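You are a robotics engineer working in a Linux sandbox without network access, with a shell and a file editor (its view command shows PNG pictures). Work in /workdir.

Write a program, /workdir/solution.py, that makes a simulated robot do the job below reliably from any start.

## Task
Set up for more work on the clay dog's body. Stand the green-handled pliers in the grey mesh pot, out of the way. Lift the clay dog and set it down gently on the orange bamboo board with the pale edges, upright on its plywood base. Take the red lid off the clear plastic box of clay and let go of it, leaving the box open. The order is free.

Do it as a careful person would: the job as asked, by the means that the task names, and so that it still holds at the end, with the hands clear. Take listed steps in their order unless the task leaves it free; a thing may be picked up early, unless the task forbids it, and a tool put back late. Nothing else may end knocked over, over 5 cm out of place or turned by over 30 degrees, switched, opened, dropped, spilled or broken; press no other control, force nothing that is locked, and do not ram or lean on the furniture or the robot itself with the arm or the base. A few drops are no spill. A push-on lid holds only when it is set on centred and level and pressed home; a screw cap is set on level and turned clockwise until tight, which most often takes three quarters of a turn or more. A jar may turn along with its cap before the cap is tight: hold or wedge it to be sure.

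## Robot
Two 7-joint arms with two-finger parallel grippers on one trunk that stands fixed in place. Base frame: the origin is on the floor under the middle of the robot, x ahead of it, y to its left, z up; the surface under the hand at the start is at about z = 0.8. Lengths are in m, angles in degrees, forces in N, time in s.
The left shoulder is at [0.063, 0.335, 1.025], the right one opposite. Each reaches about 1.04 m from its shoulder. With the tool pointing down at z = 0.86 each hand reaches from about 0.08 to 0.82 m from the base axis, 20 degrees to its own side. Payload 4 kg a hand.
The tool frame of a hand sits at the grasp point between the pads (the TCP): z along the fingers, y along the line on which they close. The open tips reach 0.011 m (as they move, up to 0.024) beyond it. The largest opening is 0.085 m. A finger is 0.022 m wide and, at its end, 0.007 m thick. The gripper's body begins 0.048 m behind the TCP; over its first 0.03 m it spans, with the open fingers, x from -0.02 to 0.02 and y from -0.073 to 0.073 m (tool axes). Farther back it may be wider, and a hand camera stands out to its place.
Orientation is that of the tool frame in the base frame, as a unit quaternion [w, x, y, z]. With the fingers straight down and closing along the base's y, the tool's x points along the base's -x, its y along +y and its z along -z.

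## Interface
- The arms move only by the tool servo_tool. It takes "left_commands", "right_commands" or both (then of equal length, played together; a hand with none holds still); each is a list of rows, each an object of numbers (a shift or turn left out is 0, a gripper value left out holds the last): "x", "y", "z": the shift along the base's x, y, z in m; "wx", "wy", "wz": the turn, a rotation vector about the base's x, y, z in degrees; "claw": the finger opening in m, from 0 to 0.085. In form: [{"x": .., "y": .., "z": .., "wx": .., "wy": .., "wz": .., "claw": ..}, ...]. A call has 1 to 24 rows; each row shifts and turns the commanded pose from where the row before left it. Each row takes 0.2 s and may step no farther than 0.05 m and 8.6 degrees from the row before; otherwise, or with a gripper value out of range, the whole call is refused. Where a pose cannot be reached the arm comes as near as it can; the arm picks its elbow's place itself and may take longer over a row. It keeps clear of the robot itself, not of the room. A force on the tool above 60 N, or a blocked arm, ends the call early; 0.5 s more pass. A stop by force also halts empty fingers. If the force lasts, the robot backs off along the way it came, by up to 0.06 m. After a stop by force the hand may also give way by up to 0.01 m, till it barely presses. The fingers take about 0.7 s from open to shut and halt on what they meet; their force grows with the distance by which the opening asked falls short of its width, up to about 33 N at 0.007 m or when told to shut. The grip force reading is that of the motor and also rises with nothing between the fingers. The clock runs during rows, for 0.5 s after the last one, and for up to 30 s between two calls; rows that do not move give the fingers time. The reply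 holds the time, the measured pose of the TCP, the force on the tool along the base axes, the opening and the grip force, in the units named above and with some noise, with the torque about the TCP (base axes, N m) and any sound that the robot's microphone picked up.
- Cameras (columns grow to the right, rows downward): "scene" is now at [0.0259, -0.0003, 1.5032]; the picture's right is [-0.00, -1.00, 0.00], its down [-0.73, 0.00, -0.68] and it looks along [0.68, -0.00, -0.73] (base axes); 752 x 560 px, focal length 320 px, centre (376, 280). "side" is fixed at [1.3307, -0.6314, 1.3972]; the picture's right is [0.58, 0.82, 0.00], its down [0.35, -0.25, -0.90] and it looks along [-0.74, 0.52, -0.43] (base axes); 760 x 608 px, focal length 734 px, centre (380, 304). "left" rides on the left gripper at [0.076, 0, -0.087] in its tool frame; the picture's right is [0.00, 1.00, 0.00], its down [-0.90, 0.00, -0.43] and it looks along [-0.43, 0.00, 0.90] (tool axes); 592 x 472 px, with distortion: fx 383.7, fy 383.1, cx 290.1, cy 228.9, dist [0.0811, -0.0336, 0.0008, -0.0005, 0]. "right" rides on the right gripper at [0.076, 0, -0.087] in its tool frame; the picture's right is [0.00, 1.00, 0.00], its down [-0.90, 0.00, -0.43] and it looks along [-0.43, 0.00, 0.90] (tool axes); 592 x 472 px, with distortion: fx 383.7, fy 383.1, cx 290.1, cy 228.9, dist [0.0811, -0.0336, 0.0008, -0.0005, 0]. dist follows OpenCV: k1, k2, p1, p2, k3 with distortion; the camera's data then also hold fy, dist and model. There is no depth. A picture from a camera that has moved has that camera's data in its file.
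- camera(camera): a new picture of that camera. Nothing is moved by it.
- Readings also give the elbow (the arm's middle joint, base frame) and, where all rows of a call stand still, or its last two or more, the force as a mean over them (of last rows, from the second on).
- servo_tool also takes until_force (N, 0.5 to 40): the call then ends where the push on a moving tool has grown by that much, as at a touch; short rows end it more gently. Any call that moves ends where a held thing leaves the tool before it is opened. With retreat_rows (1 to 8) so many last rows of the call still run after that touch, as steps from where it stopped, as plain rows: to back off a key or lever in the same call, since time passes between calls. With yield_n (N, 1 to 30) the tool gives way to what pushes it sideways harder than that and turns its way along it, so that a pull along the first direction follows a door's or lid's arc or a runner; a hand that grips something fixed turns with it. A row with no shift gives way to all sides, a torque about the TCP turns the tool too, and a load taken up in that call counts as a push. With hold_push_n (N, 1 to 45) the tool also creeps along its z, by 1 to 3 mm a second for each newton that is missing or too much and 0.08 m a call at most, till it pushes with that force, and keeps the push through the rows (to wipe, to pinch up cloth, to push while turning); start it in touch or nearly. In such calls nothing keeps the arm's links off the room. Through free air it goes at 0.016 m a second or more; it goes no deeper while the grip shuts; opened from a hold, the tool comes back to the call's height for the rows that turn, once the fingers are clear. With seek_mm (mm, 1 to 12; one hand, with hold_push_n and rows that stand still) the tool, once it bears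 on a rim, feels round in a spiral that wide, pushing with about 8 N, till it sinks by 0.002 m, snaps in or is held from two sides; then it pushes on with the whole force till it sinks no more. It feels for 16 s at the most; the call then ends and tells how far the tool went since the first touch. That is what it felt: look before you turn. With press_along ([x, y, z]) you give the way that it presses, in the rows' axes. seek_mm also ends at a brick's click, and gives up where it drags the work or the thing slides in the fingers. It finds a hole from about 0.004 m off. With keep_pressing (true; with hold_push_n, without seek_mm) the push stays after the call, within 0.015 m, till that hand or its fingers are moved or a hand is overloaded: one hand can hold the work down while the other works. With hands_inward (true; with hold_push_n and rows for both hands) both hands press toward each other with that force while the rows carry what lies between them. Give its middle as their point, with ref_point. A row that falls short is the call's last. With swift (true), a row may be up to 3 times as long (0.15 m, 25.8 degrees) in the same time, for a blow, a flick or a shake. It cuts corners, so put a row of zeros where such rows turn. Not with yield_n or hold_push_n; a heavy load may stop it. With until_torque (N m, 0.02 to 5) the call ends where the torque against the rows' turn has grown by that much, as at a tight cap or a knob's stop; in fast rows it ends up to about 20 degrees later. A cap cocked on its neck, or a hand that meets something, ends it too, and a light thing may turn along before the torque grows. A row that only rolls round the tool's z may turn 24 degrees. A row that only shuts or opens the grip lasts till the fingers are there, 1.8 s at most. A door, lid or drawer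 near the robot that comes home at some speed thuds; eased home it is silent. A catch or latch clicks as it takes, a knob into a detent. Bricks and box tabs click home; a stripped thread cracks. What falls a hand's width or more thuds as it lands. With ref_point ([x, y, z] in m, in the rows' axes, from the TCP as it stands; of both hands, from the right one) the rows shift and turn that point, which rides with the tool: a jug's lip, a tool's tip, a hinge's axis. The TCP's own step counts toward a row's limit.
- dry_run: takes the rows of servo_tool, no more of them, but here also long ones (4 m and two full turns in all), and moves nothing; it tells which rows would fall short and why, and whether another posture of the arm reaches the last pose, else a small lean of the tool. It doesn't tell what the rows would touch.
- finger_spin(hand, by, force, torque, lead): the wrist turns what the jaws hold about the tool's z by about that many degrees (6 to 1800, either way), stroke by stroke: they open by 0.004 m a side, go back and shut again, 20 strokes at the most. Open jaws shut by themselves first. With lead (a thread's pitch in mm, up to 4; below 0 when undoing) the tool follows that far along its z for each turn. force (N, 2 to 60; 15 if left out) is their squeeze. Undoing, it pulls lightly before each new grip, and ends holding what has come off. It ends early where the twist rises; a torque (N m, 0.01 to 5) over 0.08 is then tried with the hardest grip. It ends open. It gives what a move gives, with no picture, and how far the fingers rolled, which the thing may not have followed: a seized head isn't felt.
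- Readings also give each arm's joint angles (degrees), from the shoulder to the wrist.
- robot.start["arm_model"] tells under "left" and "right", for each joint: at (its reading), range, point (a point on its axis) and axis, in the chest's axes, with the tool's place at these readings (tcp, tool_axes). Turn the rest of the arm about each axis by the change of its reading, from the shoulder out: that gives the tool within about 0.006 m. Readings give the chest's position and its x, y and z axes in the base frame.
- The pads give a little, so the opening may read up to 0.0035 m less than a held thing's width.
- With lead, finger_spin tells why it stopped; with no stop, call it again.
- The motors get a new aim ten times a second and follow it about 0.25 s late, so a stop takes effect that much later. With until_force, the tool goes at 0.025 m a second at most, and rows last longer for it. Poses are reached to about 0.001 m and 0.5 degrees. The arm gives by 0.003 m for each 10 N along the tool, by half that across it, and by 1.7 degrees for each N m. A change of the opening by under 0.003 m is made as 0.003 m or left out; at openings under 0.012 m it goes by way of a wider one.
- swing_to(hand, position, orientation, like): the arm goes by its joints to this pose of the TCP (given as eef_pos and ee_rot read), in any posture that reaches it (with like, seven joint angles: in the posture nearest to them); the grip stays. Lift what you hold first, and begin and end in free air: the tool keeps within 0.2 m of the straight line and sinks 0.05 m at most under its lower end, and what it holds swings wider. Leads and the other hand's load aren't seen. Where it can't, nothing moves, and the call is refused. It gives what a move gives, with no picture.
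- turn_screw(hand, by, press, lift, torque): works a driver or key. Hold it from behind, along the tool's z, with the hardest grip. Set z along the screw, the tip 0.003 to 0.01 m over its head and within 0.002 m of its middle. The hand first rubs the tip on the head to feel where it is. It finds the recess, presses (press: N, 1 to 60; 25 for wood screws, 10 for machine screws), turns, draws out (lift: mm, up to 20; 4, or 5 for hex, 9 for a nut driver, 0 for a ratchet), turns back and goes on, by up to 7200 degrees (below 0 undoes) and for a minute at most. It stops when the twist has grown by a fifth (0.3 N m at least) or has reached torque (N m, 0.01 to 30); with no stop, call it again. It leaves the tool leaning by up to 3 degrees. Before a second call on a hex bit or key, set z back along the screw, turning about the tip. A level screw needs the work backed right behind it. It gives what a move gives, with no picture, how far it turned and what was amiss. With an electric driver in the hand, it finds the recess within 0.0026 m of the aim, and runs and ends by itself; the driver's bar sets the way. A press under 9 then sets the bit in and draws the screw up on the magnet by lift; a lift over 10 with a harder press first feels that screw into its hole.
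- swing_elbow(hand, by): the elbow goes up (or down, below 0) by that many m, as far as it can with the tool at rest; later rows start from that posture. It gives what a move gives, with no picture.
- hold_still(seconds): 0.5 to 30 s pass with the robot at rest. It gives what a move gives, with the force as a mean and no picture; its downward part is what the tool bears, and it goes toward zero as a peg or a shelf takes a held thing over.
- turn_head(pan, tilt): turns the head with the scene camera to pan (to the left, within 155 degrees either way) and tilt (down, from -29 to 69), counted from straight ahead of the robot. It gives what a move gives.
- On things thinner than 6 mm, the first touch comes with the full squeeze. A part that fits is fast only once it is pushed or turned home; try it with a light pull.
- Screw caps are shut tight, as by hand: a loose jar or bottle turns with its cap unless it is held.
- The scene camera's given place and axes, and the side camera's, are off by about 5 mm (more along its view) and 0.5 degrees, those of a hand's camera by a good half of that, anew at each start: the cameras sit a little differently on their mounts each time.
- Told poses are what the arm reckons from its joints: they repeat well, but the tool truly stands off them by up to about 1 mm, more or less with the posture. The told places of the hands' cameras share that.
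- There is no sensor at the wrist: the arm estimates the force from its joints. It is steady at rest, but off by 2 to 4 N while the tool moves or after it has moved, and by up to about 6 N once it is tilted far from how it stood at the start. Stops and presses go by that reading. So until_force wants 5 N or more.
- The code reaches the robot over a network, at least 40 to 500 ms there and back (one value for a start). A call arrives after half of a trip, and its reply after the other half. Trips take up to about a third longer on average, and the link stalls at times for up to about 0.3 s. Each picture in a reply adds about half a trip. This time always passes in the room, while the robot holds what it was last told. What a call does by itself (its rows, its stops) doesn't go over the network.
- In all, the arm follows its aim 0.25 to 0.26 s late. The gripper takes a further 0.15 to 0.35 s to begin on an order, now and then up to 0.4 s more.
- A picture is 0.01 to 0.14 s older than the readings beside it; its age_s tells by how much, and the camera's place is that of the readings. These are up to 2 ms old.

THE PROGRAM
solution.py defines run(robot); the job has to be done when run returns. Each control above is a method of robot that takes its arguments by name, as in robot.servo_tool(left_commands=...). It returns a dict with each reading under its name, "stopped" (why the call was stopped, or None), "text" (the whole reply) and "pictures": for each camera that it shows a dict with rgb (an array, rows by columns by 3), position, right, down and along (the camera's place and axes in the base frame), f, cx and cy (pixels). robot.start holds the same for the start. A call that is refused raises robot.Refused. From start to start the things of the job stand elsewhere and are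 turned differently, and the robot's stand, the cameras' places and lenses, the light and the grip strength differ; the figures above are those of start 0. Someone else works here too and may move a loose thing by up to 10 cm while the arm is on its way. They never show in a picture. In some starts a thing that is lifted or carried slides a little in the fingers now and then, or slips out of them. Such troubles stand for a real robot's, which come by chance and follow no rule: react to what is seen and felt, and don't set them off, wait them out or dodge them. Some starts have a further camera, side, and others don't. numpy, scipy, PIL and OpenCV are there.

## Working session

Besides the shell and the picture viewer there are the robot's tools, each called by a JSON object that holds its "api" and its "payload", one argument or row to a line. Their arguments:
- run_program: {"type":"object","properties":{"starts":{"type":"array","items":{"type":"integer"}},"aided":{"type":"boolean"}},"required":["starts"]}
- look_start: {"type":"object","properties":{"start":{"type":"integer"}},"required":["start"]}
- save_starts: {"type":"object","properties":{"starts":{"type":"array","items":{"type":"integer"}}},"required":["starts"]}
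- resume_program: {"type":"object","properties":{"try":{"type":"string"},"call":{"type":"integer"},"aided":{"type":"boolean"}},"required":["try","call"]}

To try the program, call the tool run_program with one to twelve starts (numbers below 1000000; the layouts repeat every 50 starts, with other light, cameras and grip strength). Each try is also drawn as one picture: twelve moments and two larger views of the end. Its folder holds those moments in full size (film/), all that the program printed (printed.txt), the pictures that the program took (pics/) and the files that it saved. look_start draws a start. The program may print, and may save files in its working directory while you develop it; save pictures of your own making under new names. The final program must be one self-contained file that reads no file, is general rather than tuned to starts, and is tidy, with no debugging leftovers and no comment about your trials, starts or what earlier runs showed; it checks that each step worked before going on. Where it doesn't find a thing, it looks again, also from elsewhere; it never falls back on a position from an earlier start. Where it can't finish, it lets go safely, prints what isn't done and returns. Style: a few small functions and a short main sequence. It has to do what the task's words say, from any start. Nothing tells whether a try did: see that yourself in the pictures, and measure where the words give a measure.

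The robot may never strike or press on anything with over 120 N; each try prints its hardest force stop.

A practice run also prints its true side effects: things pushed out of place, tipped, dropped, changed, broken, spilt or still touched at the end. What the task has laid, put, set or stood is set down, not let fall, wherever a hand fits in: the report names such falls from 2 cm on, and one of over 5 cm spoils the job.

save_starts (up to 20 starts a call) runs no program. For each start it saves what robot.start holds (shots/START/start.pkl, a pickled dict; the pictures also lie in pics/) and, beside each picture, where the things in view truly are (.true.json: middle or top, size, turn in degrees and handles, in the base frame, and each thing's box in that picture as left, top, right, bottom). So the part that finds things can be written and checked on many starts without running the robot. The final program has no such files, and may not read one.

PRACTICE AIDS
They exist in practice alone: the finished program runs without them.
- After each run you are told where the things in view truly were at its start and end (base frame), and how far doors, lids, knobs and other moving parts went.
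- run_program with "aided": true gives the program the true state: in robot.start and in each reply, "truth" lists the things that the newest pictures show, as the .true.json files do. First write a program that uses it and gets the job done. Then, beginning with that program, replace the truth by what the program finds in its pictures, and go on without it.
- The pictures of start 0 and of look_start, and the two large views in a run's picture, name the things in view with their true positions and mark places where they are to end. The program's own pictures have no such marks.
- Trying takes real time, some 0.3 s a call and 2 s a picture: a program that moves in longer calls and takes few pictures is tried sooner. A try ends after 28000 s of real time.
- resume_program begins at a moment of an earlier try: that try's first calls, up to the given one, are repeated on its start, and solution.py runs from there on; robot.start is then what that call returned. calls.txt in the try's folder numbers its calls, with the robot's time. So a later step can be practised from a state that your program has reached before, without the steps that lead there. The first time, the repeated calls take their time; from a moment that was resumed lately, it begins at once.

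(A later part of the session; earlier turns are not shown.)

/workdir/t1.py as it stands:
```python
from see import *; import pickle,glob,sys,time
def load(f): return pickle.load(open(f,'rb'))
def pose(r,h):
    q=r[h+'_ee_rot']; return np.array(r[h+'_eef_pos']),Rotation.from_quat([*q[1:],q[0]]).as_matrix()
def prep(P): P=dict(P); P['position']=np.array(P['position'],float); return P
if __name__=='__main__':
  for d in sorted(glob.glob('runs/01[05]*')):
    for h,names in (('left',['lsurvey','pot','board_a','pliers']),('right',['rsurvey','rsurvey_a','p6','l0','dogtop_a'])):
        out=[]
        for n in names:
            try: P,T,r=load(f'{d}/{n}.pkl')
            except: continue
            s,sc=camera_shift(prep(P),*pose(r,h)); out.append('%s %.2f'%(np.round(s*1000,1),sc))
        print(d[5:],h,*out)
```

```bash
cd /workdir && cat act.py && cat dbg.py mk.sh lg.sh
```

```text
# ---------------------------------------------------------------- the hands

class Unfinished(Exception):
    pass


FINGERS_DOWN = np.diag([1.0, -1.0, -1.0])
OPEN, TIP, WRIST, STRETCH = 0.085, 0.024, 0.309, 0.72


def heading(azimuth):
    return turn('z', azimuth)[:, 0]


def azimuth_of(v):
    return np.degrees(np.arctan2(v[1], v[0]))


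def leaning(azimuth, lean, roll=0):
    """Orientation of a hand whose camera stands out toward the azimuth and whose fingers lean that way."""
    return turn('ZXY', azimuth, roll, -lean) @ FINGERS_DOWN


def tilted(down):
    """Orientation of a hand, tilted the shortest way so that this direction in tool axes points down."""
    return FINGERS_DOWN @ Rotation.align_vectors([UP], [down])[0].as_matrix()


class Hand:
    def __init__(self, robot, side, readings):
        self.robot, self.side, self.readings = robot, side, readings
        self.sign = 1 if side == 'left' else -1
        self.shoulder = np.array([0.063, 0.335 * self.sign, 1.025])
        self.shift, self.shift_score = np.zeros(3), 0

    def call(self, control, **arguments):
        reply = getattr(self.robot, control)(**arguments)
        self.readings.update(reply)
        return reply

    @property
    def position(self):
        return np.array(self.readings[self.side + '_eef_pos'])

    @property
    def rotation(self):
        return Rotation.from_quat(np.roll(self.readings[self.side + '_ee_rot'], -1)).as_matrix()

    @property
    def width(self):
        return self.readings[self.side + '_gripper_width']

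    def bearing(self, position):
        return azimuth_of(position[:2] - self.shoulder[:2])

    def reaches(self, position, rotation):
        return np.linalg.norm(position - rotation[:, 2] * WRIST - self.shoulder) < STRETCH

    def move(self, position, rotation=None, step=0.04, claw=None, touch=None):
        """Go straight to a pose, turning the way round that the wrist allows. Tells whether it ran to its end."""
        ends = self.rotation, self.rotation if rotation is None else rotation
        spins = [azimuth_of((r @ tilted(-r[2]).T)[:, 0]) for r in ends]
        spin = wrap(spins[1] - spins[0])
        wound = (spin - self.sign * self.readings[self.side + '_joint angles'][6]
                 - wrap(self.bearing(position) - self.bearing(self.position)))
        if abs(spin) > 45 and abs(wound) > 180:
            spin -= 360 * np.sign(wound)
        shift, bend = position - self.position, np.degrees(np.arccos(min(ends[0][2] @ ends[1][2], 1)))
        count = int(max(np.linalg.norm(shift) / step, np.hypot(spin, bend * 1.3) / min(7, step * 300))) + 1
        path = [turn('z', spins[0] + spin * t) @ tilted(-ends[0][2] * (1 - t) - ends[1][2] * t)
                for t in np.linspace(0, 1, count + 1)]
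        rows = [dict(zip(('x', 'y', 'z', 'wx', 'wy', 'wz'),
                         np.r_[shift / count, Rotation.from_matrix(b @ a.T).as_rotvec(degrees=True)].tolist()),
                     **({} if claw is None else {'claw': claw})) for a, b in zip(path, path[1:])]
        guard = {'until_force': touch} if touch else {}
        return not any(self.call('servo_tool', **{self.side + '_commands': rows[i:i + 24]}, **guard)['stopped']
                       for i in range(0, count, 24))

    def nudge(self, shift, **options):
        return self.move(self.position + shift, **options)

    def swing(self, position, rotation, joints):
        self.call('swing_to', hand=self.side, position=position.tolist(), like=joints,
                  orientation=np.roll(Rotation.from_matrix(rotation).as_quat(), 1).tolist())

    def grip(self, width):
        self.call('servo_tool', **{self.side + '_commands': [{'claw': width}]})

    def lower(self, height):
        """Go down until what the hand holds rests on something, to this height at the lowest. Tells whether it rests."""
        for _ in range(4):
            before = self.position[2]
            if self.nudge(UP * (height - before), step=0.004, touch=5.5):
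                return False
            if before - self.position[2] < 0.003:
                break
        return True

    def look(self):
        """A picture of the hand's camera; its place is corrected from the clearest sight of the fingertips so far."""
        picture = dict(self.call('camera', camera=self.side)['pictures'][self.side])
        picture['position'] = np.array(picture['position'], float)
        if self.width > OPEN - 0.001 and self.shift_score < 0.42:
            shift, score = camera_shift(picture, self.position, self.rotation)
            if score > max(self.shift_score, 0.3):
                self.shift, self.shift_score = shift, score
        picture['position'] += self.rotation @ self.shift
        return picture

    def aim(self, target, distance, azimuth=None, lean=30):
        """Point the camera at a target from above, leaning as far as the arm's reach asks."""
        for lean in range(lean, 80, 5):
            rotation = leaning(self.bearing(target) if azimuth is None else azimuth, lean)
            position = target - rotation @ ([0.076, 0, -0.087] + np.array([-0.43, 0, 0.9]) * distance)
            if self.reaches(position, rotation):
                break
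        self.nudge(UP * max(0, min(position[2], 1.1) - self.position[2]))
        self.move(position, rotation, claw=OPEN)

    def park(self):
        self.nudge(UP * max(0, 1.12 - self.position[2]))
        self.move(np.array([0.37, 0.47 * self.sign, 1.27]), leaning(15 * self.sign, 25), claw=OPEN)


# ---------------------------------------------------------------- finding things

VIEWPOINTS = np.array([(0.5, 0.3), (0.8, 0.15), (0.5, 0.0), (0.5, -0.3), (0.65, 0.45), (0.7, -0.2), (0.55, -0.55)])
LEFT_SIDE, FAR_SIDE, MIDDLE, RIGHT_SIDE = VIEWPOINTS[:4]


def sure(found, least):
    pose, score = found
    return pose if score > least else None


def see_pot(hand, near, reach):
    return sure(locate(cue_of(hand.look(), grey), POT, near, reach, [BENCH], [0]), 0.33)


def see_board(hand, near, reach):
    pose = sure(locate(cue_of(hand.look(), pale), BOARD, near, reach, [BOARD_TOP], range(-90, 90, 4)), 0.25)
    return pose


def see_lid(hand, near, reach):
    heights = [BENCH + LID_TOP, BENCH + 0.027]
    return sure(locate(cue_of(hand.look(), red), LID, near, reach, heights, range(-90, 90, 6), 0.003), 0.45)


def see_pliers(hand, near, reach):
    heights = np.array([BOARD_TOP, TURNTABLE, BENCH]) + 0.0055
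    return sure(locate(cue_of(hand.look(), green), PLIERS, near, reach, heights, rise=0.003), 0.45)


def see_dog(hand, near, reach):
    first = hand.look()
    clear = first['position'][2] - 1.03
    hand.nudge(hand.rotation[:, 1] * clear * 0.1)
    return sure(locate(solid_of(first, hand.look(), clear * 0.6), DOG, near, reach, [BENCH, BOARD_TOP], rise=0.002), 0.5)


def find(hand, see, name, near, height=BENCH, distance=0.38):
    """A thing's pose from a close look, searching from one viewpoint after another."""
    for spot in [near[:2], *sorted(VIEWPOINTS, key=lambda v: abs(np.linalg.norm(v - near[:2]) - 0.2))[:4]]:
        hand.aim(np.r_[spot, height], distance + 0.12)
        pose = see(hand, spot, 0.35)
        if pose is not None:
            hand.aim(pose[:3] + UP * max(0, height - pose[2]), distance)
            pose = see(hand, pose, 0.12)
        if pose is not None:
            return pose
    raise Unfinished('the %s cannot be seen' % name)


def same(pose, other, distance, angle=10, symmetry=1):
    return (other is not None and np.linalg.norm(pose[:2] - other[:2]) < distance
            and abs(wrap((pose[3] - other[3]) * symmetry)) < angle * symmetry)


def within(board, points, margin=0.0):
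    """Which of the points lie over the board."""
    return (np.abs((points - board[:3]) @ turn('z', board[3]))[..., :2] < np.array([0.175, 0.1175]) - margin).all(-1)


# ---------------------------------------------------------------- the pliers

NOSE = np.array([0.067, 0, 0])


def handle_spot(side):
    return np.array([-0.085, side * 0.022, 0])


def pliers_grasp(pliers, side, skew, lean, roll):
    rotation = leaning(pliers[3] + 180 + skew, lean, roll)
    return place(pliers, [handle_spot(side)])[0] - rotation[:, 2] * (TIP - 0.012), rotation


def plan_pliers(hand, pliers, board):
    """The handle and the least lean of the hand that reach it. The hand may roll far only past the board's edge."""
    options = []
    for side, skew, lean, roll in product((-1, 1), (0, -20, 20), range(-36, 13, 4), range(-26, 27, 2)):
        position, rotation = pliers_grasp(pliers, side, skew, lean, roll)
        across = rotation[:, 1] * -np.sign(rotation[2, 1])
        low_finger = place(pliers, [handle_spot(side)])[0] + across * 0.004 + np.outer([-0.013, 0.013], rotation[:, 0])
        free = pliers[2] > BOARD_TOP and not within(board, low_finger).any()
        wound = abs(wrap(pliers[3] + 180 + skew - hand.bearing(position)))
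        if abs(roll) <= (26 if free else 10) and wound < 163 and hand.reaches(position + UP * 0.03, rotation):
            options.append((abs(roll) * (0.5 if free else 2) + abs(lean) + abs(skew) - 10 * free, side, skew, lean, roll))
    if not options:
        raise Unfinished('the pliers lie out of reach')
    return min(options)[1:]


def take_pliers(hand, pliers, board):
    """Pick the pliers up by one handle. Gives that handle's side and the pliers' axes in the tool frame."""
    plan = plan_pliers(hand, pliers, board)
    position, rotation = pliers_grasp(pliers, *plan)
    hand.move(position + UP * 0.15 - heading(hand.bearing(position)) * 0.09, rotation)
    hand.move(position - rotation[:, 2] * 0.06, rotation, claw=0.021)
    for gap, tolerance in ((0.03, 0.015), (0, 0.008), (None, 0.008)):
        seen = see_pliers(hand, pliers, 0.03)
        if not same(pliers, seen, tolerance):
            return None
        if gap is not None:
            pliers = seen
            position, rotation = pliers_grasp(pliers, *plan)
            if not hand.move(position - rotation[:, 2] * gap, rotation, step=0.01 if gap else 0.003, touch=5):
                hand.nudge(-rotation[:, 2] * 0.0007)
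    hand.grip(0)
    if hand.width > 0.007 and hand.width < 0.017:
        hand.nudge(UP * 0.025, step=0.01)
    if hand.width > 0.007 and hand.width < 0.017:
        return plan[0], rotation.T @ turn('z', pliers[3] + plan[1])


def fit_pliers(pictures, anchor, position, rotation, spread):
    """Where an anchor point on the pliers is and how they are turned, near a guess; spread is in the guess's axes."""
    cues = [cue_of(picture, green) for picture in pictures]

    def posed(changes):
        return position + changes[..., :3] @ rotation.T, rotation @ Rotation.from_rotvec(changes[..., 3:], degrees=True).as_matrix()

    def score(changes):
        places, turns = posed(changes)
        points = places[:, None] + (PLIERS[:, :3] - anchor) @ turns.transpose(0, 2, 1)
        return np.mean([cue(points) @ PLIERS[:, 3] for cue in cues], 0) - 0.01 * ((changes / spread) ** 2).sum(1)
    change, quality = climb(score, np.random.default_rng(0).normal(size=(20000, 6)) * spread, np.array(spread) / 4)
    return *posed(change), quality


def stands_in(pot, watcher):
    spread = [0.004, 0.02, 0.02, 90, 25, 25]
    nose, rotation, quality = fit_pliers([watcher.look()], NOSE, pot[:3] + UP * 0.006, turn('y', 90), spread)
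    return quality > 0.3 and np.linalg.norm(nose - pot[:3]) < 0.05 and rotation[2, 0] < -0.7


def insert_pliers(hand, watcher, side, held, pot):
    """Lower the pliers nose first into the pot, leaning so that their weight keeps the loose handle shut."""
    spot, grasped = handle_spot(side), np.array([0, 0, TIP - 0.012])
    hand.nudge(UP * 0.08 - heading(hand.bearing(hand.position)) * 0.1)
    for height in (0.16, 0.14, 0.115, 0.07):
        rotation = tilted(held @ heading(side * 16))
        rotation = turn('z', hand.bearing(pot) - 75 - azimuth_of(rotation[:, 2])) @ rotation
        nose, slant = rotation @ (grasped + held @ (NOSE - spot)), (rotation @ held)[:, 0] * [1, 1, 0]
        target = pot[:3] + UP * height + slant * 0.03
        hand.move(target - nose, rotation, step=0.035 if height > 0.15 else 0.01)
        if hand.width < 0.007:
            return
        picture = watcher.look()
        seen = sure(locate(cue_of(picture, grey), POT, pot, 0.15, [BENCH], [0]), 0.33)
        if seen is None or (height < 0.1 and not same(pot, seen, 0.015, 360)):
            raise Unfinished('lost sight of the pot')
        pot[:2] = seen[:2]
        if height > 0.15:
            at, axes_, quality = fit_pliers([picture, hand.look()], spot, hand.position + hand.rotation @ grasped,
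                                            hand.rotation @ held, [0.006, 0.002, 0.006, 6, 20, 4])
            if quality > 0.3:
                grasped, held = hand.rotation.T @ (at - hand.position), hand.rotation.T @ axes_
    hand.move(pot[:3] + UP * 0.03 + slant * 0.06 - nose, step=0.01, touch=5.5)
    hand.lower(BENCH - 0.01 - nose[2])
    hand.nudge(UP * 0.001)
    hand.grip(0.024)
    hand.nudge(-hand.rotation[:, 2] * 0.07, step=0.01)
    hand.nudge(UP * 0.2)


def stow_pliers(left, right, scene):
    pot, near = find(left, see_pot, 'pot', LEFT_SIDE), FAR_SIDE
    for _ in range(6):
        pliers = find(left, see_pliers, 'pliers', near)
        scene['board'] = board = see_board(left, FAR_SIDE, 0.25) if 'board' not in scene else scene['board']
        taken, near = take_pliers(left, pliers, board), pliers
        if not taken:
            left.grip(0.024)
            left.nudge(-left.rotation[:, 2] * 0.05, step=0.02)
            continue
        right.aim(pot[:3] + UP * 0.16, 0.38, azimuth=70, lean=65)
        insert_pliers(left, right, *taken, pot)
        if stands_in(pot, right):
            return
        right.park()
        near = pot
    raise Unfinished('the pliers do not stay in the fingers')


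# ---------------------------------------------------------------- the dog

PLINTH = [(x, y, 0) for x in (-0.12, 0.12) for y in (-0.062, 0.04)]


def dog_grasp(dog, lean, spin=0):
    """Round the chest from above, with the camera toward the head, or toward the tail for a spin of 180."""
    return place(dog, [(0.012, -0.02, 0.16 + 0.012 * (lean / 50) ** 2)])[0], leaning(dog[3] + spin, lean)


def take_dog(hand, dog, lean, spin=0):
    position, rotation = dog_grasp(dog, lean, spin)
    hand.move(position + UP * 0.13, rotation)
    for gap in (0.085, 0.055, 0.025, 0):
        hand.move(position + UP * gap, rotation, step=0.02, touch=None if gap > 0.06 else 5)
        hand.look()
        hand.nudge(heading(dog[3]) * -0.008)
        hand.look()
    hand.move(position, rotation, step=0.005)
    hand.grip(0)
    if 0.04 < hand.width < 0.065:
        hand.nudge(UP * 0.022, step=0.005)
    return hand.width > 0.04


def carry_dog(hand, route, lean, spin=0):
    """Carry the held dog along the route and set it down at its end."""
    for pose in route:
        if hand.width > 0.04:
            hand.move(*dog_grasp(pose + [0, 0, 0.022, 0], lean, spin), step=0.022)
    if hand.width > 0.04:
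        hand.lower(hand.position[2] - 0.035)


def let_go(hand):
    hand.grip(OPEN)
    hand.nudge(-hand.rotation[:, 2] * 0.08, step=0.02)
    hand.nudge(-hand.rotation[:, 2] * 0.04 + UP * 0.08)


def plan_board(hand, board):
    """A pose of the dog wholly on the board, clear of its far end, and the least lean that reaches it."""
    for lean, skew in ((25, 0), (30, 10), (35, 18), (40, 22), (44, 26), (48, 26), (52, 28)):
        goal = np.r_[board[:3], board[3] + skew * np.sign(wrap(hand.bearing(board) - board[3]))]
        goal[:3] += heading(board[3]) * -0.03 + heading(goal[3] + 90) * 0.011
        if hand.reaches(*dog_grasp(goal + [0, 0, 0.022, 0], lean)):
            break
    return goal, lean


def move_dog(left, right, scene):
    """The right hand stands the dog beside the box, head forward; from there the left hand reaches the board."""
    box = find(left, see_lid, 'box', MIDDLE)
    board = find(left, see_board, 'board', FAR_SIDE, BOARD_TOP)
    left.park()
    stage, dog, hand = np.r_[box[:2] + [0.03, -0.27], BENCH, -40], np.r_[RIGHT_SIDE, BENCH, 0], right
    for _ in range(9):
        dog = find(hand, see_dog, 'dog', dog, dog[2] + 0.17, 0.3)
        if dog[2] > BOARD_TOP - 0.006 and within(board, place(dog, PLINTH), -0.005).all():
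            return
        needed = left if dog[2] > BENCH + 0.03 or same(stage, dog, 0.08, 20) else right
        if needed is not hand:
            hand.park()
            hand = needed
        elif hand is right:
            lean, spin = (25, 0) if abs(wrap(dog[3] - right.bearing(dog))) < 100 else (0, 180)
            if take_dog(right, dog, lean, spin):
                carry_dog(right, [np.r_[stage[:3], dog[3]], stage], lean, spin)
                dog, hand = stage, left
            let_go(right)
            if hand is left:
                right.park()
        else:
            goal, lean = plan_board(left, board)
            if take_dog(left, dog, lean):
                halfway = np.r_[goal[:2] - [0.18, 0.2], goal[2:]]
                carry_dog(left, [np.r_[dog[:2], BOARD_TOP, dog[3]], *[halfway] * (dog[0] < halfway[0]), goal], lean)
                dog = np.r_[left.position[:2], goal[2:]]
            let_go(left)
    raise Unfinished('the dog does not stay in the fingers')


# ---------------------------------------------------------------- the lid

def hold_box(hand, box):
    """Take the box by its near end, under the lid."""
    rotation = leaning(box[3], 70)
    hand.move(np.array([0.38, 0.15 * hand.sign, 1.2]), leaning(-20 * hand.sign, 40))
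    hand.swing(place(box, [(-0.071, 0, 0.12)])[0], rotation, [70, 50, -26, 113, -82, -93, 9])
    for back, rise in ((0.101, 0.08), (0.101, 0.02), (0.076, 0.002), (0.056, 0)):
        position = place(np.r_[box[:2], BENCH, box[3]], [(-back, 0, 0.0185 + rise)])[0]
        hand.move(position, leaning(box[3], 70), step=0.03 if back > 0.1 else 0.005, touch=None if rise > 0.05 else 6)
        seen = see_lid(hand, box, 0.03)
        if not same(box, seen, 0.015):
            return None
        if rise > 0.01:
            box = seen
    hand.grip(0)
    return box if 0.065 < hand.width < 0.083 else None


def leave_box(hand):
    hand.grip(OPEN)
    hand.nudge(-hand.rotation[:, 2] * 0.048, step=0.01)
    hand.nudge(UP * 0.17)


def pinch_lid(hand, lid):
    """Pinch the raised rim of the lid's long side."""
    rim, rotation = place(lid, [(-0.035, 0.043 * hand.sign, TIP)])[0], leaning(lid[3], -10)
    hand.move(rim + [0.05, 0.02 * hand.sign, 0.18], rotation, claw=0.03)
    hand.move(rim + UP * 0.015, rotation)
    hand.lower(rim[2] - 0.015)
    hand.nudge(UP * 0.0008)
    hand.grip(0)
    return 0.008 < hand.width < 0.017


def open_box(left, right, scene):
    box = find(left, see_lid, 'lid', MIDDLE)
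    left.park()
    box = hold_box(right, box)
    pinch_lid(left, box)
    left.nudge(UP * 0.035, step=0.002)
    left.nudge(np.array([0.02, -0.15, 0]), step=0.03)
    left.move(np.r_[left.position[:2], BENCH + 0.06], step=0.02)
    left.lower(BENCH + 0.035)
    left.grip(0.03)
    left.nudge(UP * 0.2)
    leave_box(right)
    right.park()
    find(left, see_lid, 'lid', box)


def run(robot):
    readings, scene = dict(robot.start), {}
    left, right = Hand(robot, 'left', readings), Hand(robot, 'right', readings)
    for job in (stow_pliers, move_dog, open_box):
        left.park()
        right.park()
        try:
            job(left, right, scene)
        except (Unfinished, robot.Refused) as reason:
            print('Not done:', job.__name__, reason)
    left.park()
    right.park()


# ======== practice logging (not part of the final program)
import pickle as _pk, sys as _sys
_T={}; _N=[0]; _H={}
def _log(*a):
    with open('log.txt','a') as f: print(*a,file=f)
def _r(v,n=3): return '['+' '.join(('%.*f'%(n,x)) for x in v)+']'
_NAMES={'pliers':'long-nosed pliers','pot':'tool pot','lid':'lid','board':'bamboo board','dog':'clay dog model'}
def _truth(what):
    t=_T.get(_NAMES[what])
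    if t is None: return None
    c=np.array(t['centre']); y=t.get('yaw') or 0
    if what=='pliers': return np.r_[place([*c,y],[[.024,.0105,0]])[0],y]
    if what=='pot': return np.r_[c[:2],c[2]-.049,0]
    if what=='lid': return np.r_[c[:2],c[2]+.009,y]
    if what=='board': return np.r_[c[:2],.866,y+90]
    if what=='dog': return np.r_[c[:2],c[2]-.123,y+90]
_call=Hand.call
def _dcall(self,control,**a):
    _H[self.side]=self
    rep=_call(self,control,**a); _N[0]+=1
    t=rep.get('truth') or []
    if isinstance(t,dict): t=t.get('things',[])
    if control=='camera':
        for x in t: _T[x['name']]=x
    return rep
Hand.call=_dcall
def _state(h):
    l=h.readings; s=h.side
    st=(l.get('stopped') or ''); st='TOUCH' if 'changed' in st else st[-50:]
    return '#%d t%.0f %s %s F%s w%.4f q%s %s'%(_N[0],l['clock'],s[0].upper(),_r(h.position),_r(l[s+'_ft_force'],0),h.width,_r(l[s+'_joint angles'],0),st)
def _who():
    f=_sys._getframe(2)
    while f.f_code.co_name in ('nudge','_dmove','lower'): f=f.f_back
    return f.f_code.co_name
_move=Hand.move
def _dmove(self,position,rotation=None,**k):
    R=self.rotation if rotation is None else rotation
    ok=_move(self,position,rotation,**k); e=np.linalg.norm(self.position-position)*1000; a=np.degrees(Rotation.from_matrix(R@self.rotation.T).magnitude())
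    _log(_who(),_state(self),'ERR %.0f %.0f'%(e,a) if ok and (e>4 or a>2) else ''); return ok
Hand.move=_dmove
_grip=Hand.grip
def _dgrip(self,w): _grip(self,w); _log(_who(),'grip',w,_state(self))
Hand.grip=_dgrip
_look=Hand.look
def _dlook(self):
    P=_look(self); _pk.dump((P,dict(_T),{k:v for k,v in self.readings.items() if k not in('pictures','truth','arm_model')},self.side),open('%03d_%s.pkl'%(_N[0],_who()),'wb')); return P
Hand.look=_dlook
_locate=locate
def locate(cue,model,*a,**k):
    p,s=_locate(cue,model,*a,**k); what=[n for n,m in (('pliers',PLIERS),('pot',POT),('lid',LID),('board',BOARD),('dog',DOG)) if m.shape==model.shape][0]
    t=_truth(what); sym={'pot':.01,'lid':180,'board':180}.get(what,360)
    _log('  SEE #%d'%_N[0],what,_r(p[:3]),'%.0f'%p[3],'score %.2f'%s,'' if t is None else 'err %s %.1f tilt %s'%(_r((p-t)[:3]*1000,1),(p[3]-t[3]+sym/2)%sym-sym/2,_T[_NAMES[what]].get('tilt'))); return p,s
def _wrap(name,fmt):
    f=globals()[name]
    def g(*a,**k):
        r=f(*a,**k); _log('  ',name,fmt(r,a)); return r
    g.__name__=name; globals()[name]=g
_wrap('camera_shift',lambda r,a:'%s %.2f'%(_r(r[0]*1000,1),r[1]))
_wrap('plan_pliers',lambda r,a:r)
_wrap('plan_board',lambda r,a:(_r(r[0]),r[1]))
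_wrap('fit_pliers',lambda r,a:'d%s rot%s q%.2f'%(_r(a[3].T@(r[0]-a[2])*1000,1),_r(Rotation.from_matrix(a[3].T@r[1]).as_rotvec(degrees=True),0),r[2]))
#!/bin/bash
cat see.py act.py $@ > solution.py; python3 -c "import solution"
#!/bin/bash
# lg.sh rundir [q]  compact log
if [ "$2" = q ]; then cat $1/log.txt; else sed -E 's/ q\[[^]]*\]//' $1/log.txt; fi | sed -E 's/0\.([0-9]{3})/.\1/g;s/ tilt 0$//;s/  +/ /g'
```

```bash
cd /workdir; ls runs | tail -8; ls runs/016_start9 | head -100
```

```text
015_start1
015_start2
015_start3
015_start4
015_start5
015_start7
016_start0
016_start9
009_see_pot.pkl
012_see_pot.pkl
015_see_pliers.pkl
018_see_pliers.pkl
019_see_board.pkl
022_see_pliers.pkl
024_see_pliers.pkl
026_see_pliers.pkl
034_insert_pliers.pkl
035_insert_pliers.pkl
037_insert_pliers.pkl
039_insert_pliers.pkl
041_insert_pliers.pkl
048_stands_in.pkl
053_see_pliers.pkl
056_see_pliers.pkl
059_see_pliers.pkl
061_see_pliers.pkl
063_see_pliers.pkl
070_insert_pliers.pkl
071_insert_pliers.pkl
073_insert_pliers.pkl
075_insert_pliers.pkl
077_insert_pliers.pkl
085_stands_in.pkl
092_see_lid.pkl
095_see_lid.pkl
098_see_board.pkl
101_see_board.pkl
106_see_dog.pkl
108_see_dog.pkl
111_see_dog.pkl
113_see_dog.pkl
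116_take_dog.pkl
118_take_dog.pkl
120_take_dog.pkl
122_take_dog.pkl
124_take_dog.pkl
126_take_dog.pkl
128_take_dog.pkl
130_take_dog.pkl
145_see_dog.pkl
147_see_dog.pkl
150_see_dog.pkl
152_see_dog.pkl
155_take_dog.pkl
157_take_dog.pkl
159_take_dog.pkl
161_take_dog.pkl
163_take_dog.pkl
165_take_dog.pkl
167_take_dog.pkl
169_take_dog.pkl
178_see_dog.pkl
180_see_dog.pkl
183_see_dog.pkl
185_see_dog.pkl
188_take_dog.pkl
190_take_dog.pkl
192_take_dog.pkl
194_take_dog.pkl
196_take_dog.pkl
198_take_dog.pkl
200_take_dog.pkl
202_take_dog.pkl
calls.txt
film
film.png
log.txt
pics
printed.txt
solution.py
```

```bash
cd /workdir && ./lg.sh runs/016_start9 | head -130
```

```text
park #1 t1 L [.396 .233 1.180] F[-0 0 -0] w.0851 
park #3 t8 L [.370 .471 1.271] F[2 -1 -0] w.0851 
park #4 t9 R [.435 -.146 1.120] F[0 0 1] w.0851 
park #6 t16 R [.369 -.471 1.271] F[3 1 2] w.0851 
aim #7 t17 L [.370 .471 1.270] F[1 -2 0] w.0851 
aim #8 t19 L [.439 .305 1.183] F[1 -2 1] w.0851 
 camera_shift [-0.6 0.1 1.7] 0.29
 SEE #9 pot [.534 .269 .800] -1 score 0.53 err [1.6 -0.9 0.0] -0.0
aim #10 t20 L [.439 .305 1.183] F[1 -2 1] w.0851 
aim #11 t21 L [.482 .276 1.065] F[2 -2 -1] w.0851 
 camera_shift [-0.5 0.5 1.3] 0.40
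 SEE #12 pot [.532 .270 .800] -4 score 0.66 err [0.4 -0.3 0.0] 0.0
aim #13 t23 L [.482 .276 1.100] F[1 -1 -2] w.0851 
aim #14 t25 L [.742 .164 1.183] F[1 -1 0] w.0851 
 camera_shift [-1.0 0.7 2.2] 0.47
 SEE #15 pliers [.840 .131 .867] 239 score 0.90 err [0.2 -1.0 -3.6] -0.1
aim #16 t26 L [.742 .165 1.184] F[1 -1 0] w.0851 
aim #17 t27 L [.789 .144 1.132] F[0 -2 -0] w.0851 
 SEE #18 pliers [.839 .131 .870] 239 score 0.99 err [-0.4 -1.0 -0.6] 0.3
 SEE #19 board [.938 .100 .866] 21 score 0.47 err [-0.1 -2.3 0.0] -0.4
 plan_pliers (-1, 0, 0, -24)
take_pliers #20 t31 L [.771 .230 1.031] F[1 -1 -0] w.0851 
take_pliers #21 t33 L [.839 .231 .937] F[1 -1 0] w.0208 
 SEE #22 pliers [.839 .132 .874] 240 score 0.86 err [-1.1 0.1 2.5] 0.9
take_pliers #23 t35 L [.847 .226 .911] F[1 0 0] w.0208 
 SEE #24 pliers [.841 .132 .873] 241 score 0.83 err [1.5 0.2 1.6] 2.3
take_pliers #25 t38 L [.858 .220 .883] F[-0 -1 -0] w.0208 
 SEE #26 pliers [.840 .131 .873] 241 score 0.76 err [-0.1 -1.2 1.9] 1.8
take_pliers grip 0 #27 t40 L [.858 .220 .884] F[-0 -1 0] w.0128 
take_pliers #28 t41 L [.859 .220 .910] F[0 -1 -2] w.0128 
aim #29 t42 R [.369 -.470 1.271] F[3 1 0] w.0851 
aim #30 t46 R [.465 .087 1.146] F[0 2 0] w.0851 
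insert_pliers #31 t47 L [.759 .235 .989] F[1 -1 -1] w.0115 
insert_pliers #33 t54 L [.579 .309 1.098] F[0 -3 0] w.0115 
 camera_shift [1.2 -3.0 -5.3] 0.31
 SEE #34 pot [.529 .273 .800] 4 score 0.66 err [-3.2 3.3 0.0] 0.0
 fit_pliers d[-5.7 -1.1 -3.4] rot[7 19 3] q0.34
insert_pliers #36 t57 L [.571 .315 1.080] F[-1 -2 -0] w.0115 
 camera_shift [1.2 -2.9 -5.4] 0.30
 SEE #37 pot [.529 .273 .800] -1 score 0.65 err [-2.9 3.2 0.0] -0.0
insert_pliers #38 t59 L [.571 .314 1.053] F[-0 -2 1] w.0115 
 camera_shift [1.1 -2.9 -5.3] 0.30
 SEE #39 pot [.529 .273 .800] -1 score 0.63 err [-2.8 3.3 0.0] -0.0
insert_pliers #40 t61 L [.571 .316 1.009] F[-0 -3 2] w.0115 
 camera_shift [1.1 -2.9 -5.3] 0.30
 SEE #41 pot [.527 .264 .800] -4 score 0.61 err [-2.8 3.1 0.0] 0.0
insert_pliers #42 t63 L [.566 .308 .991] F[0 -2 2] w.0115 TOUCH 
insert_pliers #43 t64 L [.567 .309 .991] F[1 -2 2] w.0115 TOUCH 
insert_pliers #44 t65 L [.567 .308 .991] F[1 -2 0] w.0115 
insert_pliers grip .024 #45 t66 L [.567 .309 .991] F[1 -2 1] w.0237 
insert_pliers #46 t68 L [.557 .376 1.009] F[-1 -1 1] w.0237 
insert_pliers #47 t71 L [.557 .376 1.208] F[-0 -1 2] w.0237 
 camera_shift [1.2 -2.9 -5.3] 0.31
 fit_pliers d[0.3 4.0 -8.5] rot[-37 16 -25] q0.17
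park #49 t72 R [.465 .087 1.146] F[0 1 1] w.0851 
park #50 t76 R [.370 -.471 1.270] F[4 0 1] w.0851 
aim #51 t77 L [.557 .376 1.208] F[-0 -2 2] w.0237 
aim #52 t80 L [.466 .273 1.183] F[0 -1 0] w.0851 
 SEE #53 pliers [.511 .391 .814] 171 score 0.81 err [3.5 15.4 7.5] 2.2 tilt 180
aim #54 t82 L [.466 .272 1.183] F[0 -1 0] w.0851 
aim #55 t83 L [.459 .385 1.078] F[1 -1 0] w.0851 
 SEE #56 pliers [.509 .395 .817] 169 score 0.87 err [2.0 19.5 10.8] 0.3 tilt 180
 plan_pliers (-1, 0, 0, 0)
take_pliers #57 t86 L [.508 .389 .979] F[-0 -2 -1] w.0851 
take_pliers #58 t88 L [.597 .401 .890] F[0 -2 1] w.0211 
 SEE #59 pliers [.515 .394 .815] 170 score 0.86 err [7.2 19.1 9.3] 1.4 tilt 180
take_pliers #60 t90 L [.602 .402 .857] F[-1 -2 0] w.0211 
 SEE #61 pliers [.516 .393 .815] 171 score 0.81 err [8.9 18.1 9.0] 1.9 tilt 180
take_pliers #62 t93 L [.605 .402 .826] F[0 -2 0] w.0211 
 SEE #63 pliers [.513 .394 .812] 171 score 0.62 err [5.8 18.3 6.2] 1.9 tilt 180
take_pliers grip 0 #64 t95 L [.605 .402 .827] F[-0 -2 0] w.0115 
take_pliers #65 t96 L [.605 .402 .852] F[0 -1 -3] w.0115 
aim #66 t97 R [.370 -.470 1.269] F[2 1 0] w.0851 
aim #67 t100 R [.460 .082 1.147] F[-2 0 0] w.0851 
insert_pliers #68 t102 L [.505 .390 .932] F[1 -2 -2] w.0122 
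insert_pliers #69 t106 L [.581 .281 1.098] F[-0 -2 0] w.0115 
 camera_shift [2.9 -3.8 -8.0] 0.29
 SEE #70 pot [.506 .250 .800] 6 score 0.65 err [-3.6 2.9 0.0] -0.0
 fit_pliers d[3.1 0.3 -4.3] rot[8 -1 5] q0.52
insert_pliers #72 t109 L [.561 .264 1.083] F[-1 -3 0] w.0115 
 camera_shift [3.1 -3.8 -8.2] 0.29
 SEE #73 pot [.507 .249 .800] 4 score 0.63 err [-3.4 2.4 0.0] 0.0
insert_pliers #74 t110 L [.561 .262 1.059] F[-2 -2 1] w.0115 
 camera_shift [2.9 -3.7 -7.9] 0.29
 SEE #75 pot [.507 .249 .800] 11 score 0.58 err [-3.4 2.3 0.0] 0.0
insert_pliers #76 t112 L [.561 .262 1.013] F[-1 -2 2] w.0112 
 camera_shift [2.8 -3.9 -7.9] 0.29
 SEE #77 pot [.506 .249 .800] 8 score 0.56 err [-4.1 2.4 0.0] 0.0
insert_pliers #78 t115 L [.552 .263 .973] F[-0 -3 1] w.0112 
insert_pliers #79 t117 L [.553 .264 .956] F[-2 -3 1] w.0112 TOUCH 
insert_pliers #80 t118 L [.552 .263 .956] F[-1 -3 2] w.0112 TOUCH 
insert_pliers #81 t119 L [.552 .263 .956] F[-1 -3 -0] w.0112 
insert_pliers grip .024 #82 t120 L [.553 .263 .957] F[-1 -3 2] w.0243 
insert_pliers #83 t122 L [.547 .333 .958] F[-0 -2 1] w.0243 
insert_pliers #84 t124 L [.547 .333 1.158] F[-1 -3 3] w.0243 
 camera_shift [2.9 -3.7 -8.0] 0.29
 fit_pliers d[1.0 -6.4 -20.6] rot[-77 17 -1] q0.79
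park #86 t126 L [.547 .333 1.158] F[-1 -3 3] w.0243 
park #87 t130 L [.368 .469 1.269] F[0 -1 -0] w.0851 
park #88 t130 R [.461 .081 1.148] F[-1 1 -0] w.0851 
park #89 t134 R [.369 -.470 1.271] F[3 0 -1] w.0851 
aim #90 t135 L [.369 .469 1.269] F[1 -1 -0] w.0851 
aim #91 t138 L [.453 .036 1.184] F[1 -2 0] w.0851 
 SEE #92 lid [.520 .068 .872] 0 score 0.83 err [0.4 -1.7 3.5] 0.1
aim #93 t139 L [.452 .037 1.184] F[1 -2 0] w.0851 
aim #94 t140 L [.476 .095 1.136] F[1 -2 -0] w.0851 
 SEE #95 lid [.521 .070 .866] -1 score 0.92 err [1.1 0.2 -2.1] -0.9
aim #96 t142 L [.476 .095 1.136] F[1 -2 -0] w.0851 
aim #97 t144 L [.709 .173 1.243] F[1 -1 0] w.0851 
 SEE #98 board [.939 .101 .866] 21 score 0.49 err [1.4 -1.3 0.0] 0.1
aim #99 t145 L [.708 .173 1.243] F[0 -1 0] w.0851 
aim #100 t146 L [.846 .126 1.117] F[1 -2 -0] w.0851 
 SEE #101 board [.939 .100 .866] 21 score 0.51 err [0.7 -2.0 0.0] -0.2
park #102 t148 L [.846 .126 1.121] F[0 -2 0] w.0851 
park #103 t152 L [.372 .470 1.269] F[1 -2 -1] w.0851 
aim #104 t153 R [.369 -.469 1.271] F[2 1 1] w.0851 
aim #105 t154 R [.445 -.304 1.274] F[2 1 -0] w.0851 
 camera_shift [-4.6 0.4 3.2] 0.37
see_dog #107 t156 R [.448 -.339 1.275] F[2 2 2] w.0851 
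 camera_shift [-4.2 0.2 3.5] 0.38
 SEE #108 dog [.463 -.212 .792] 109 score 0.74 err [-2.0 8.1 -8.0] 1.0
aim #109 t157 R [.448 -.339 1.274] F[2 2 2] w.0851 
aim #110 t159 R [.419 -.225 1.154] F[2 0 1] w.0851 
 camera_shift [-1.6 -1.1 -0.6] 0.33
see_dog #112 t160 R [.427 -.247 1.155] F[2 -0 -0] w.0851 
 camera_shift [-4.6 0.8 3.2] 0.36
 SEE #113 dog [.463 -.217 .790] 110 score 0.90 err [-1.5 3.1 -9.8] 1.9
take_dog #114 t165 R [.478 -.198 1.083] F[-2 2 1] w.0851 
take_dog #115 t166 R [.478 -.200 1.038] F[-2 -0 1] w.0851 
 camera_shift [-5.0 0.6 3.4] 0.35
```

```bash
cd /workdir && cat mont.py t2.py && cat > vp.py <<'EOF'
import sys,pickle,cv2,numpy as np
# vp.py out cols scale pkls...
out,cols,sc=sys.argv[1],int(sys.argv[2]),float(sys.argv[3])
ims=[]
for f in sys.argv[4:]:
    P=pickle.load(open(f,'rb'))[0]
    im=cv2.resize(P['rgb'][:,:,::-1].copy(),None,fx=sc,fy=sc,interpolation=cv2.INTER_AREA if sc<1 else cv2.INTER_CUBIC)
    cv2.putText(im,f.split('/')[-1][:18],(4,14),0,.45,(255,255,0),1); ims.append(im)
while len(ims)%cols: ims.append(np.zeros_like(ims[0]))
cv2.imwrite(out,np.vstack([np.hstack(ims[i:i+cols]) for i in range(0,len(ims),cols)]))
EOF
python3 vp.py view/a.png 3 0.9 runs/016_start9/{026,035,034,037,039,041}_*.pkl
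```

```text
import sys,cv2,numpy as np
out=sys.argv[1]; cols=int(sys.argv[2]); sc=float(sys.argv[3]); ims=[cv2.imread(f) for f in sys.argv[4:]]
ims=[cv2.resize(i,None,fx=sc,fy=sc,interpolation=cv2.INTER_CUBIC if sc>1 else cv2.INTER_AREA) for i in ims]
h=max(i.shape[0] for i in ims); w=max(i.shape[1] for i in ims); rows=-(-len(ims)//cols)
W=np.zeros((rows*h,cols*w,3),np.uint8)
for k,i in enumerate(ims): W[k//cols*h:k//cols*h+i.shape[0],k%cols*w:k%cols*w+i.shape[1]]=i
cv2.imwrite(out,W)
from t1 import *
import os
def truth_pose(T,what):
    n={'pliers':'long-nosed pliers','pot':'tool pot','lid':'lid','board':'bamboo board','dog':'clay dog model'}[what]; t=T[n]; c=np.array(t['centre']); y=t.get('yaw') or 0
    if what=='pliers': return np.r_[place([*c,y],[[.021,.0105,0]])[0],y]
    if what=='pot': return np.r_[c[:2],c[2]-.049,0]
    if what=='lid': return np.r_[c[:2],c[2]+.009,y]
    if what=='board': return np.r_[c[:2],.866,y+90]
    if what=='dog': return np.r_[c[:2],c[2]-.123,y+90]
def err(p,t,sym=360):
    e=p-t; return '(%.1f %.1f %.1f %.1f)'%(*e[:3]*1000,(e[3]+sym/2)%sym-sym/2)
def shifts(d):
    S={}
    for f in glob.glob(d+'/*.pkl'):
        n=os.path.basename(f)[:-4]
        h={'lsurvey':'left','board_a':'left','pliers':'left','d0left':'left','rsurvey':'right','l0':'right','dogtop_a':'right','rsurvey_a':'right'}.get(n)
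        if h:
            P,T,r=load(f); s,sc=camera_shift(prep(P),*pose(r,h))
            if sc>S.get(h,(0,0))[1]: S[h]=(s,sc)
    return S
def get(d,n,h,S):
    P,T,r=load(f'{d}/{n}.pkl'); P=prep(P); P['position']=P['position']+pose(r,h)[1]@S[h][0]; return P,T
if __name__=='__main__':
  for d in sorted(glob.glob('runs/01[05]*')):
    S=shifts(d); out=[]; t0=time.time()
    for what,n,h,col,M,reach,hs,yaws,rise,sym in [
      ('pliers','board_a','left',green,PLIERS,.3,[.8715],range(0,360,6),.003,360),('pliers','pliers','left',green,PLIERS,.15,[.8715],range(0,360,6),.003,360),('pliers','p0','left',green,PLIERS,.12,[.8715],range(0,360,6),.003,360),('pliers','p1','left',green,PLIERS,.12,[.8715],range(0,360,6),.003,360),
      ('board','board_a','left',pale,BOARD,.25,[.866],range(0,180,4),0,180),
      ('pot','lsurvey','left',grey,POT,.35,[.8],[0],0,.01),('pot','p4','right',grey,POT,.15,[.8],[0],0,.01),('pot','p6','right',grey,POT,.15,[.8],[0],0,.01),
      ('lid','lsurvey','left',red,LID,.3,[.868],range(0,180,6),0,180),('lid','l0','right',red,LID,.15,[.868],range(0,180,6),0,180)]:
        if not os.path.exists(f'{d}/{n}.pkl'): continue
        P,T=get(d,n,h,S); t=truth_pose(T,what); p,sc=locate(cue_of(P,col),M,t[:2]+[.03,-.04],reach,hs,yaws,rise)
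        out.append('%s:%s%s%.2f'%(what,n,err(p,t,sym),sc))
    for a in ('rsurvey','dogtop'):
        if os.path.exists(f'{d}/{a}_a.pkl'):
            Pa,T=get(d,a+'_a','right',S); Pb,_=get(d,a+'_b','right',S); t=truth_pose(T,'dog')
            p,sc=locate(solid_of(Pa,Pb,.25 if a=='rsurvey' else .12),DOG,t[:2]+[.03,-.04],.3,[.8]); out.append('dog:%s%s%.2f'%(a,err(p,t),sc))
    print(d[5:],'%.0fs'%(time.time()-t0),*out)
```

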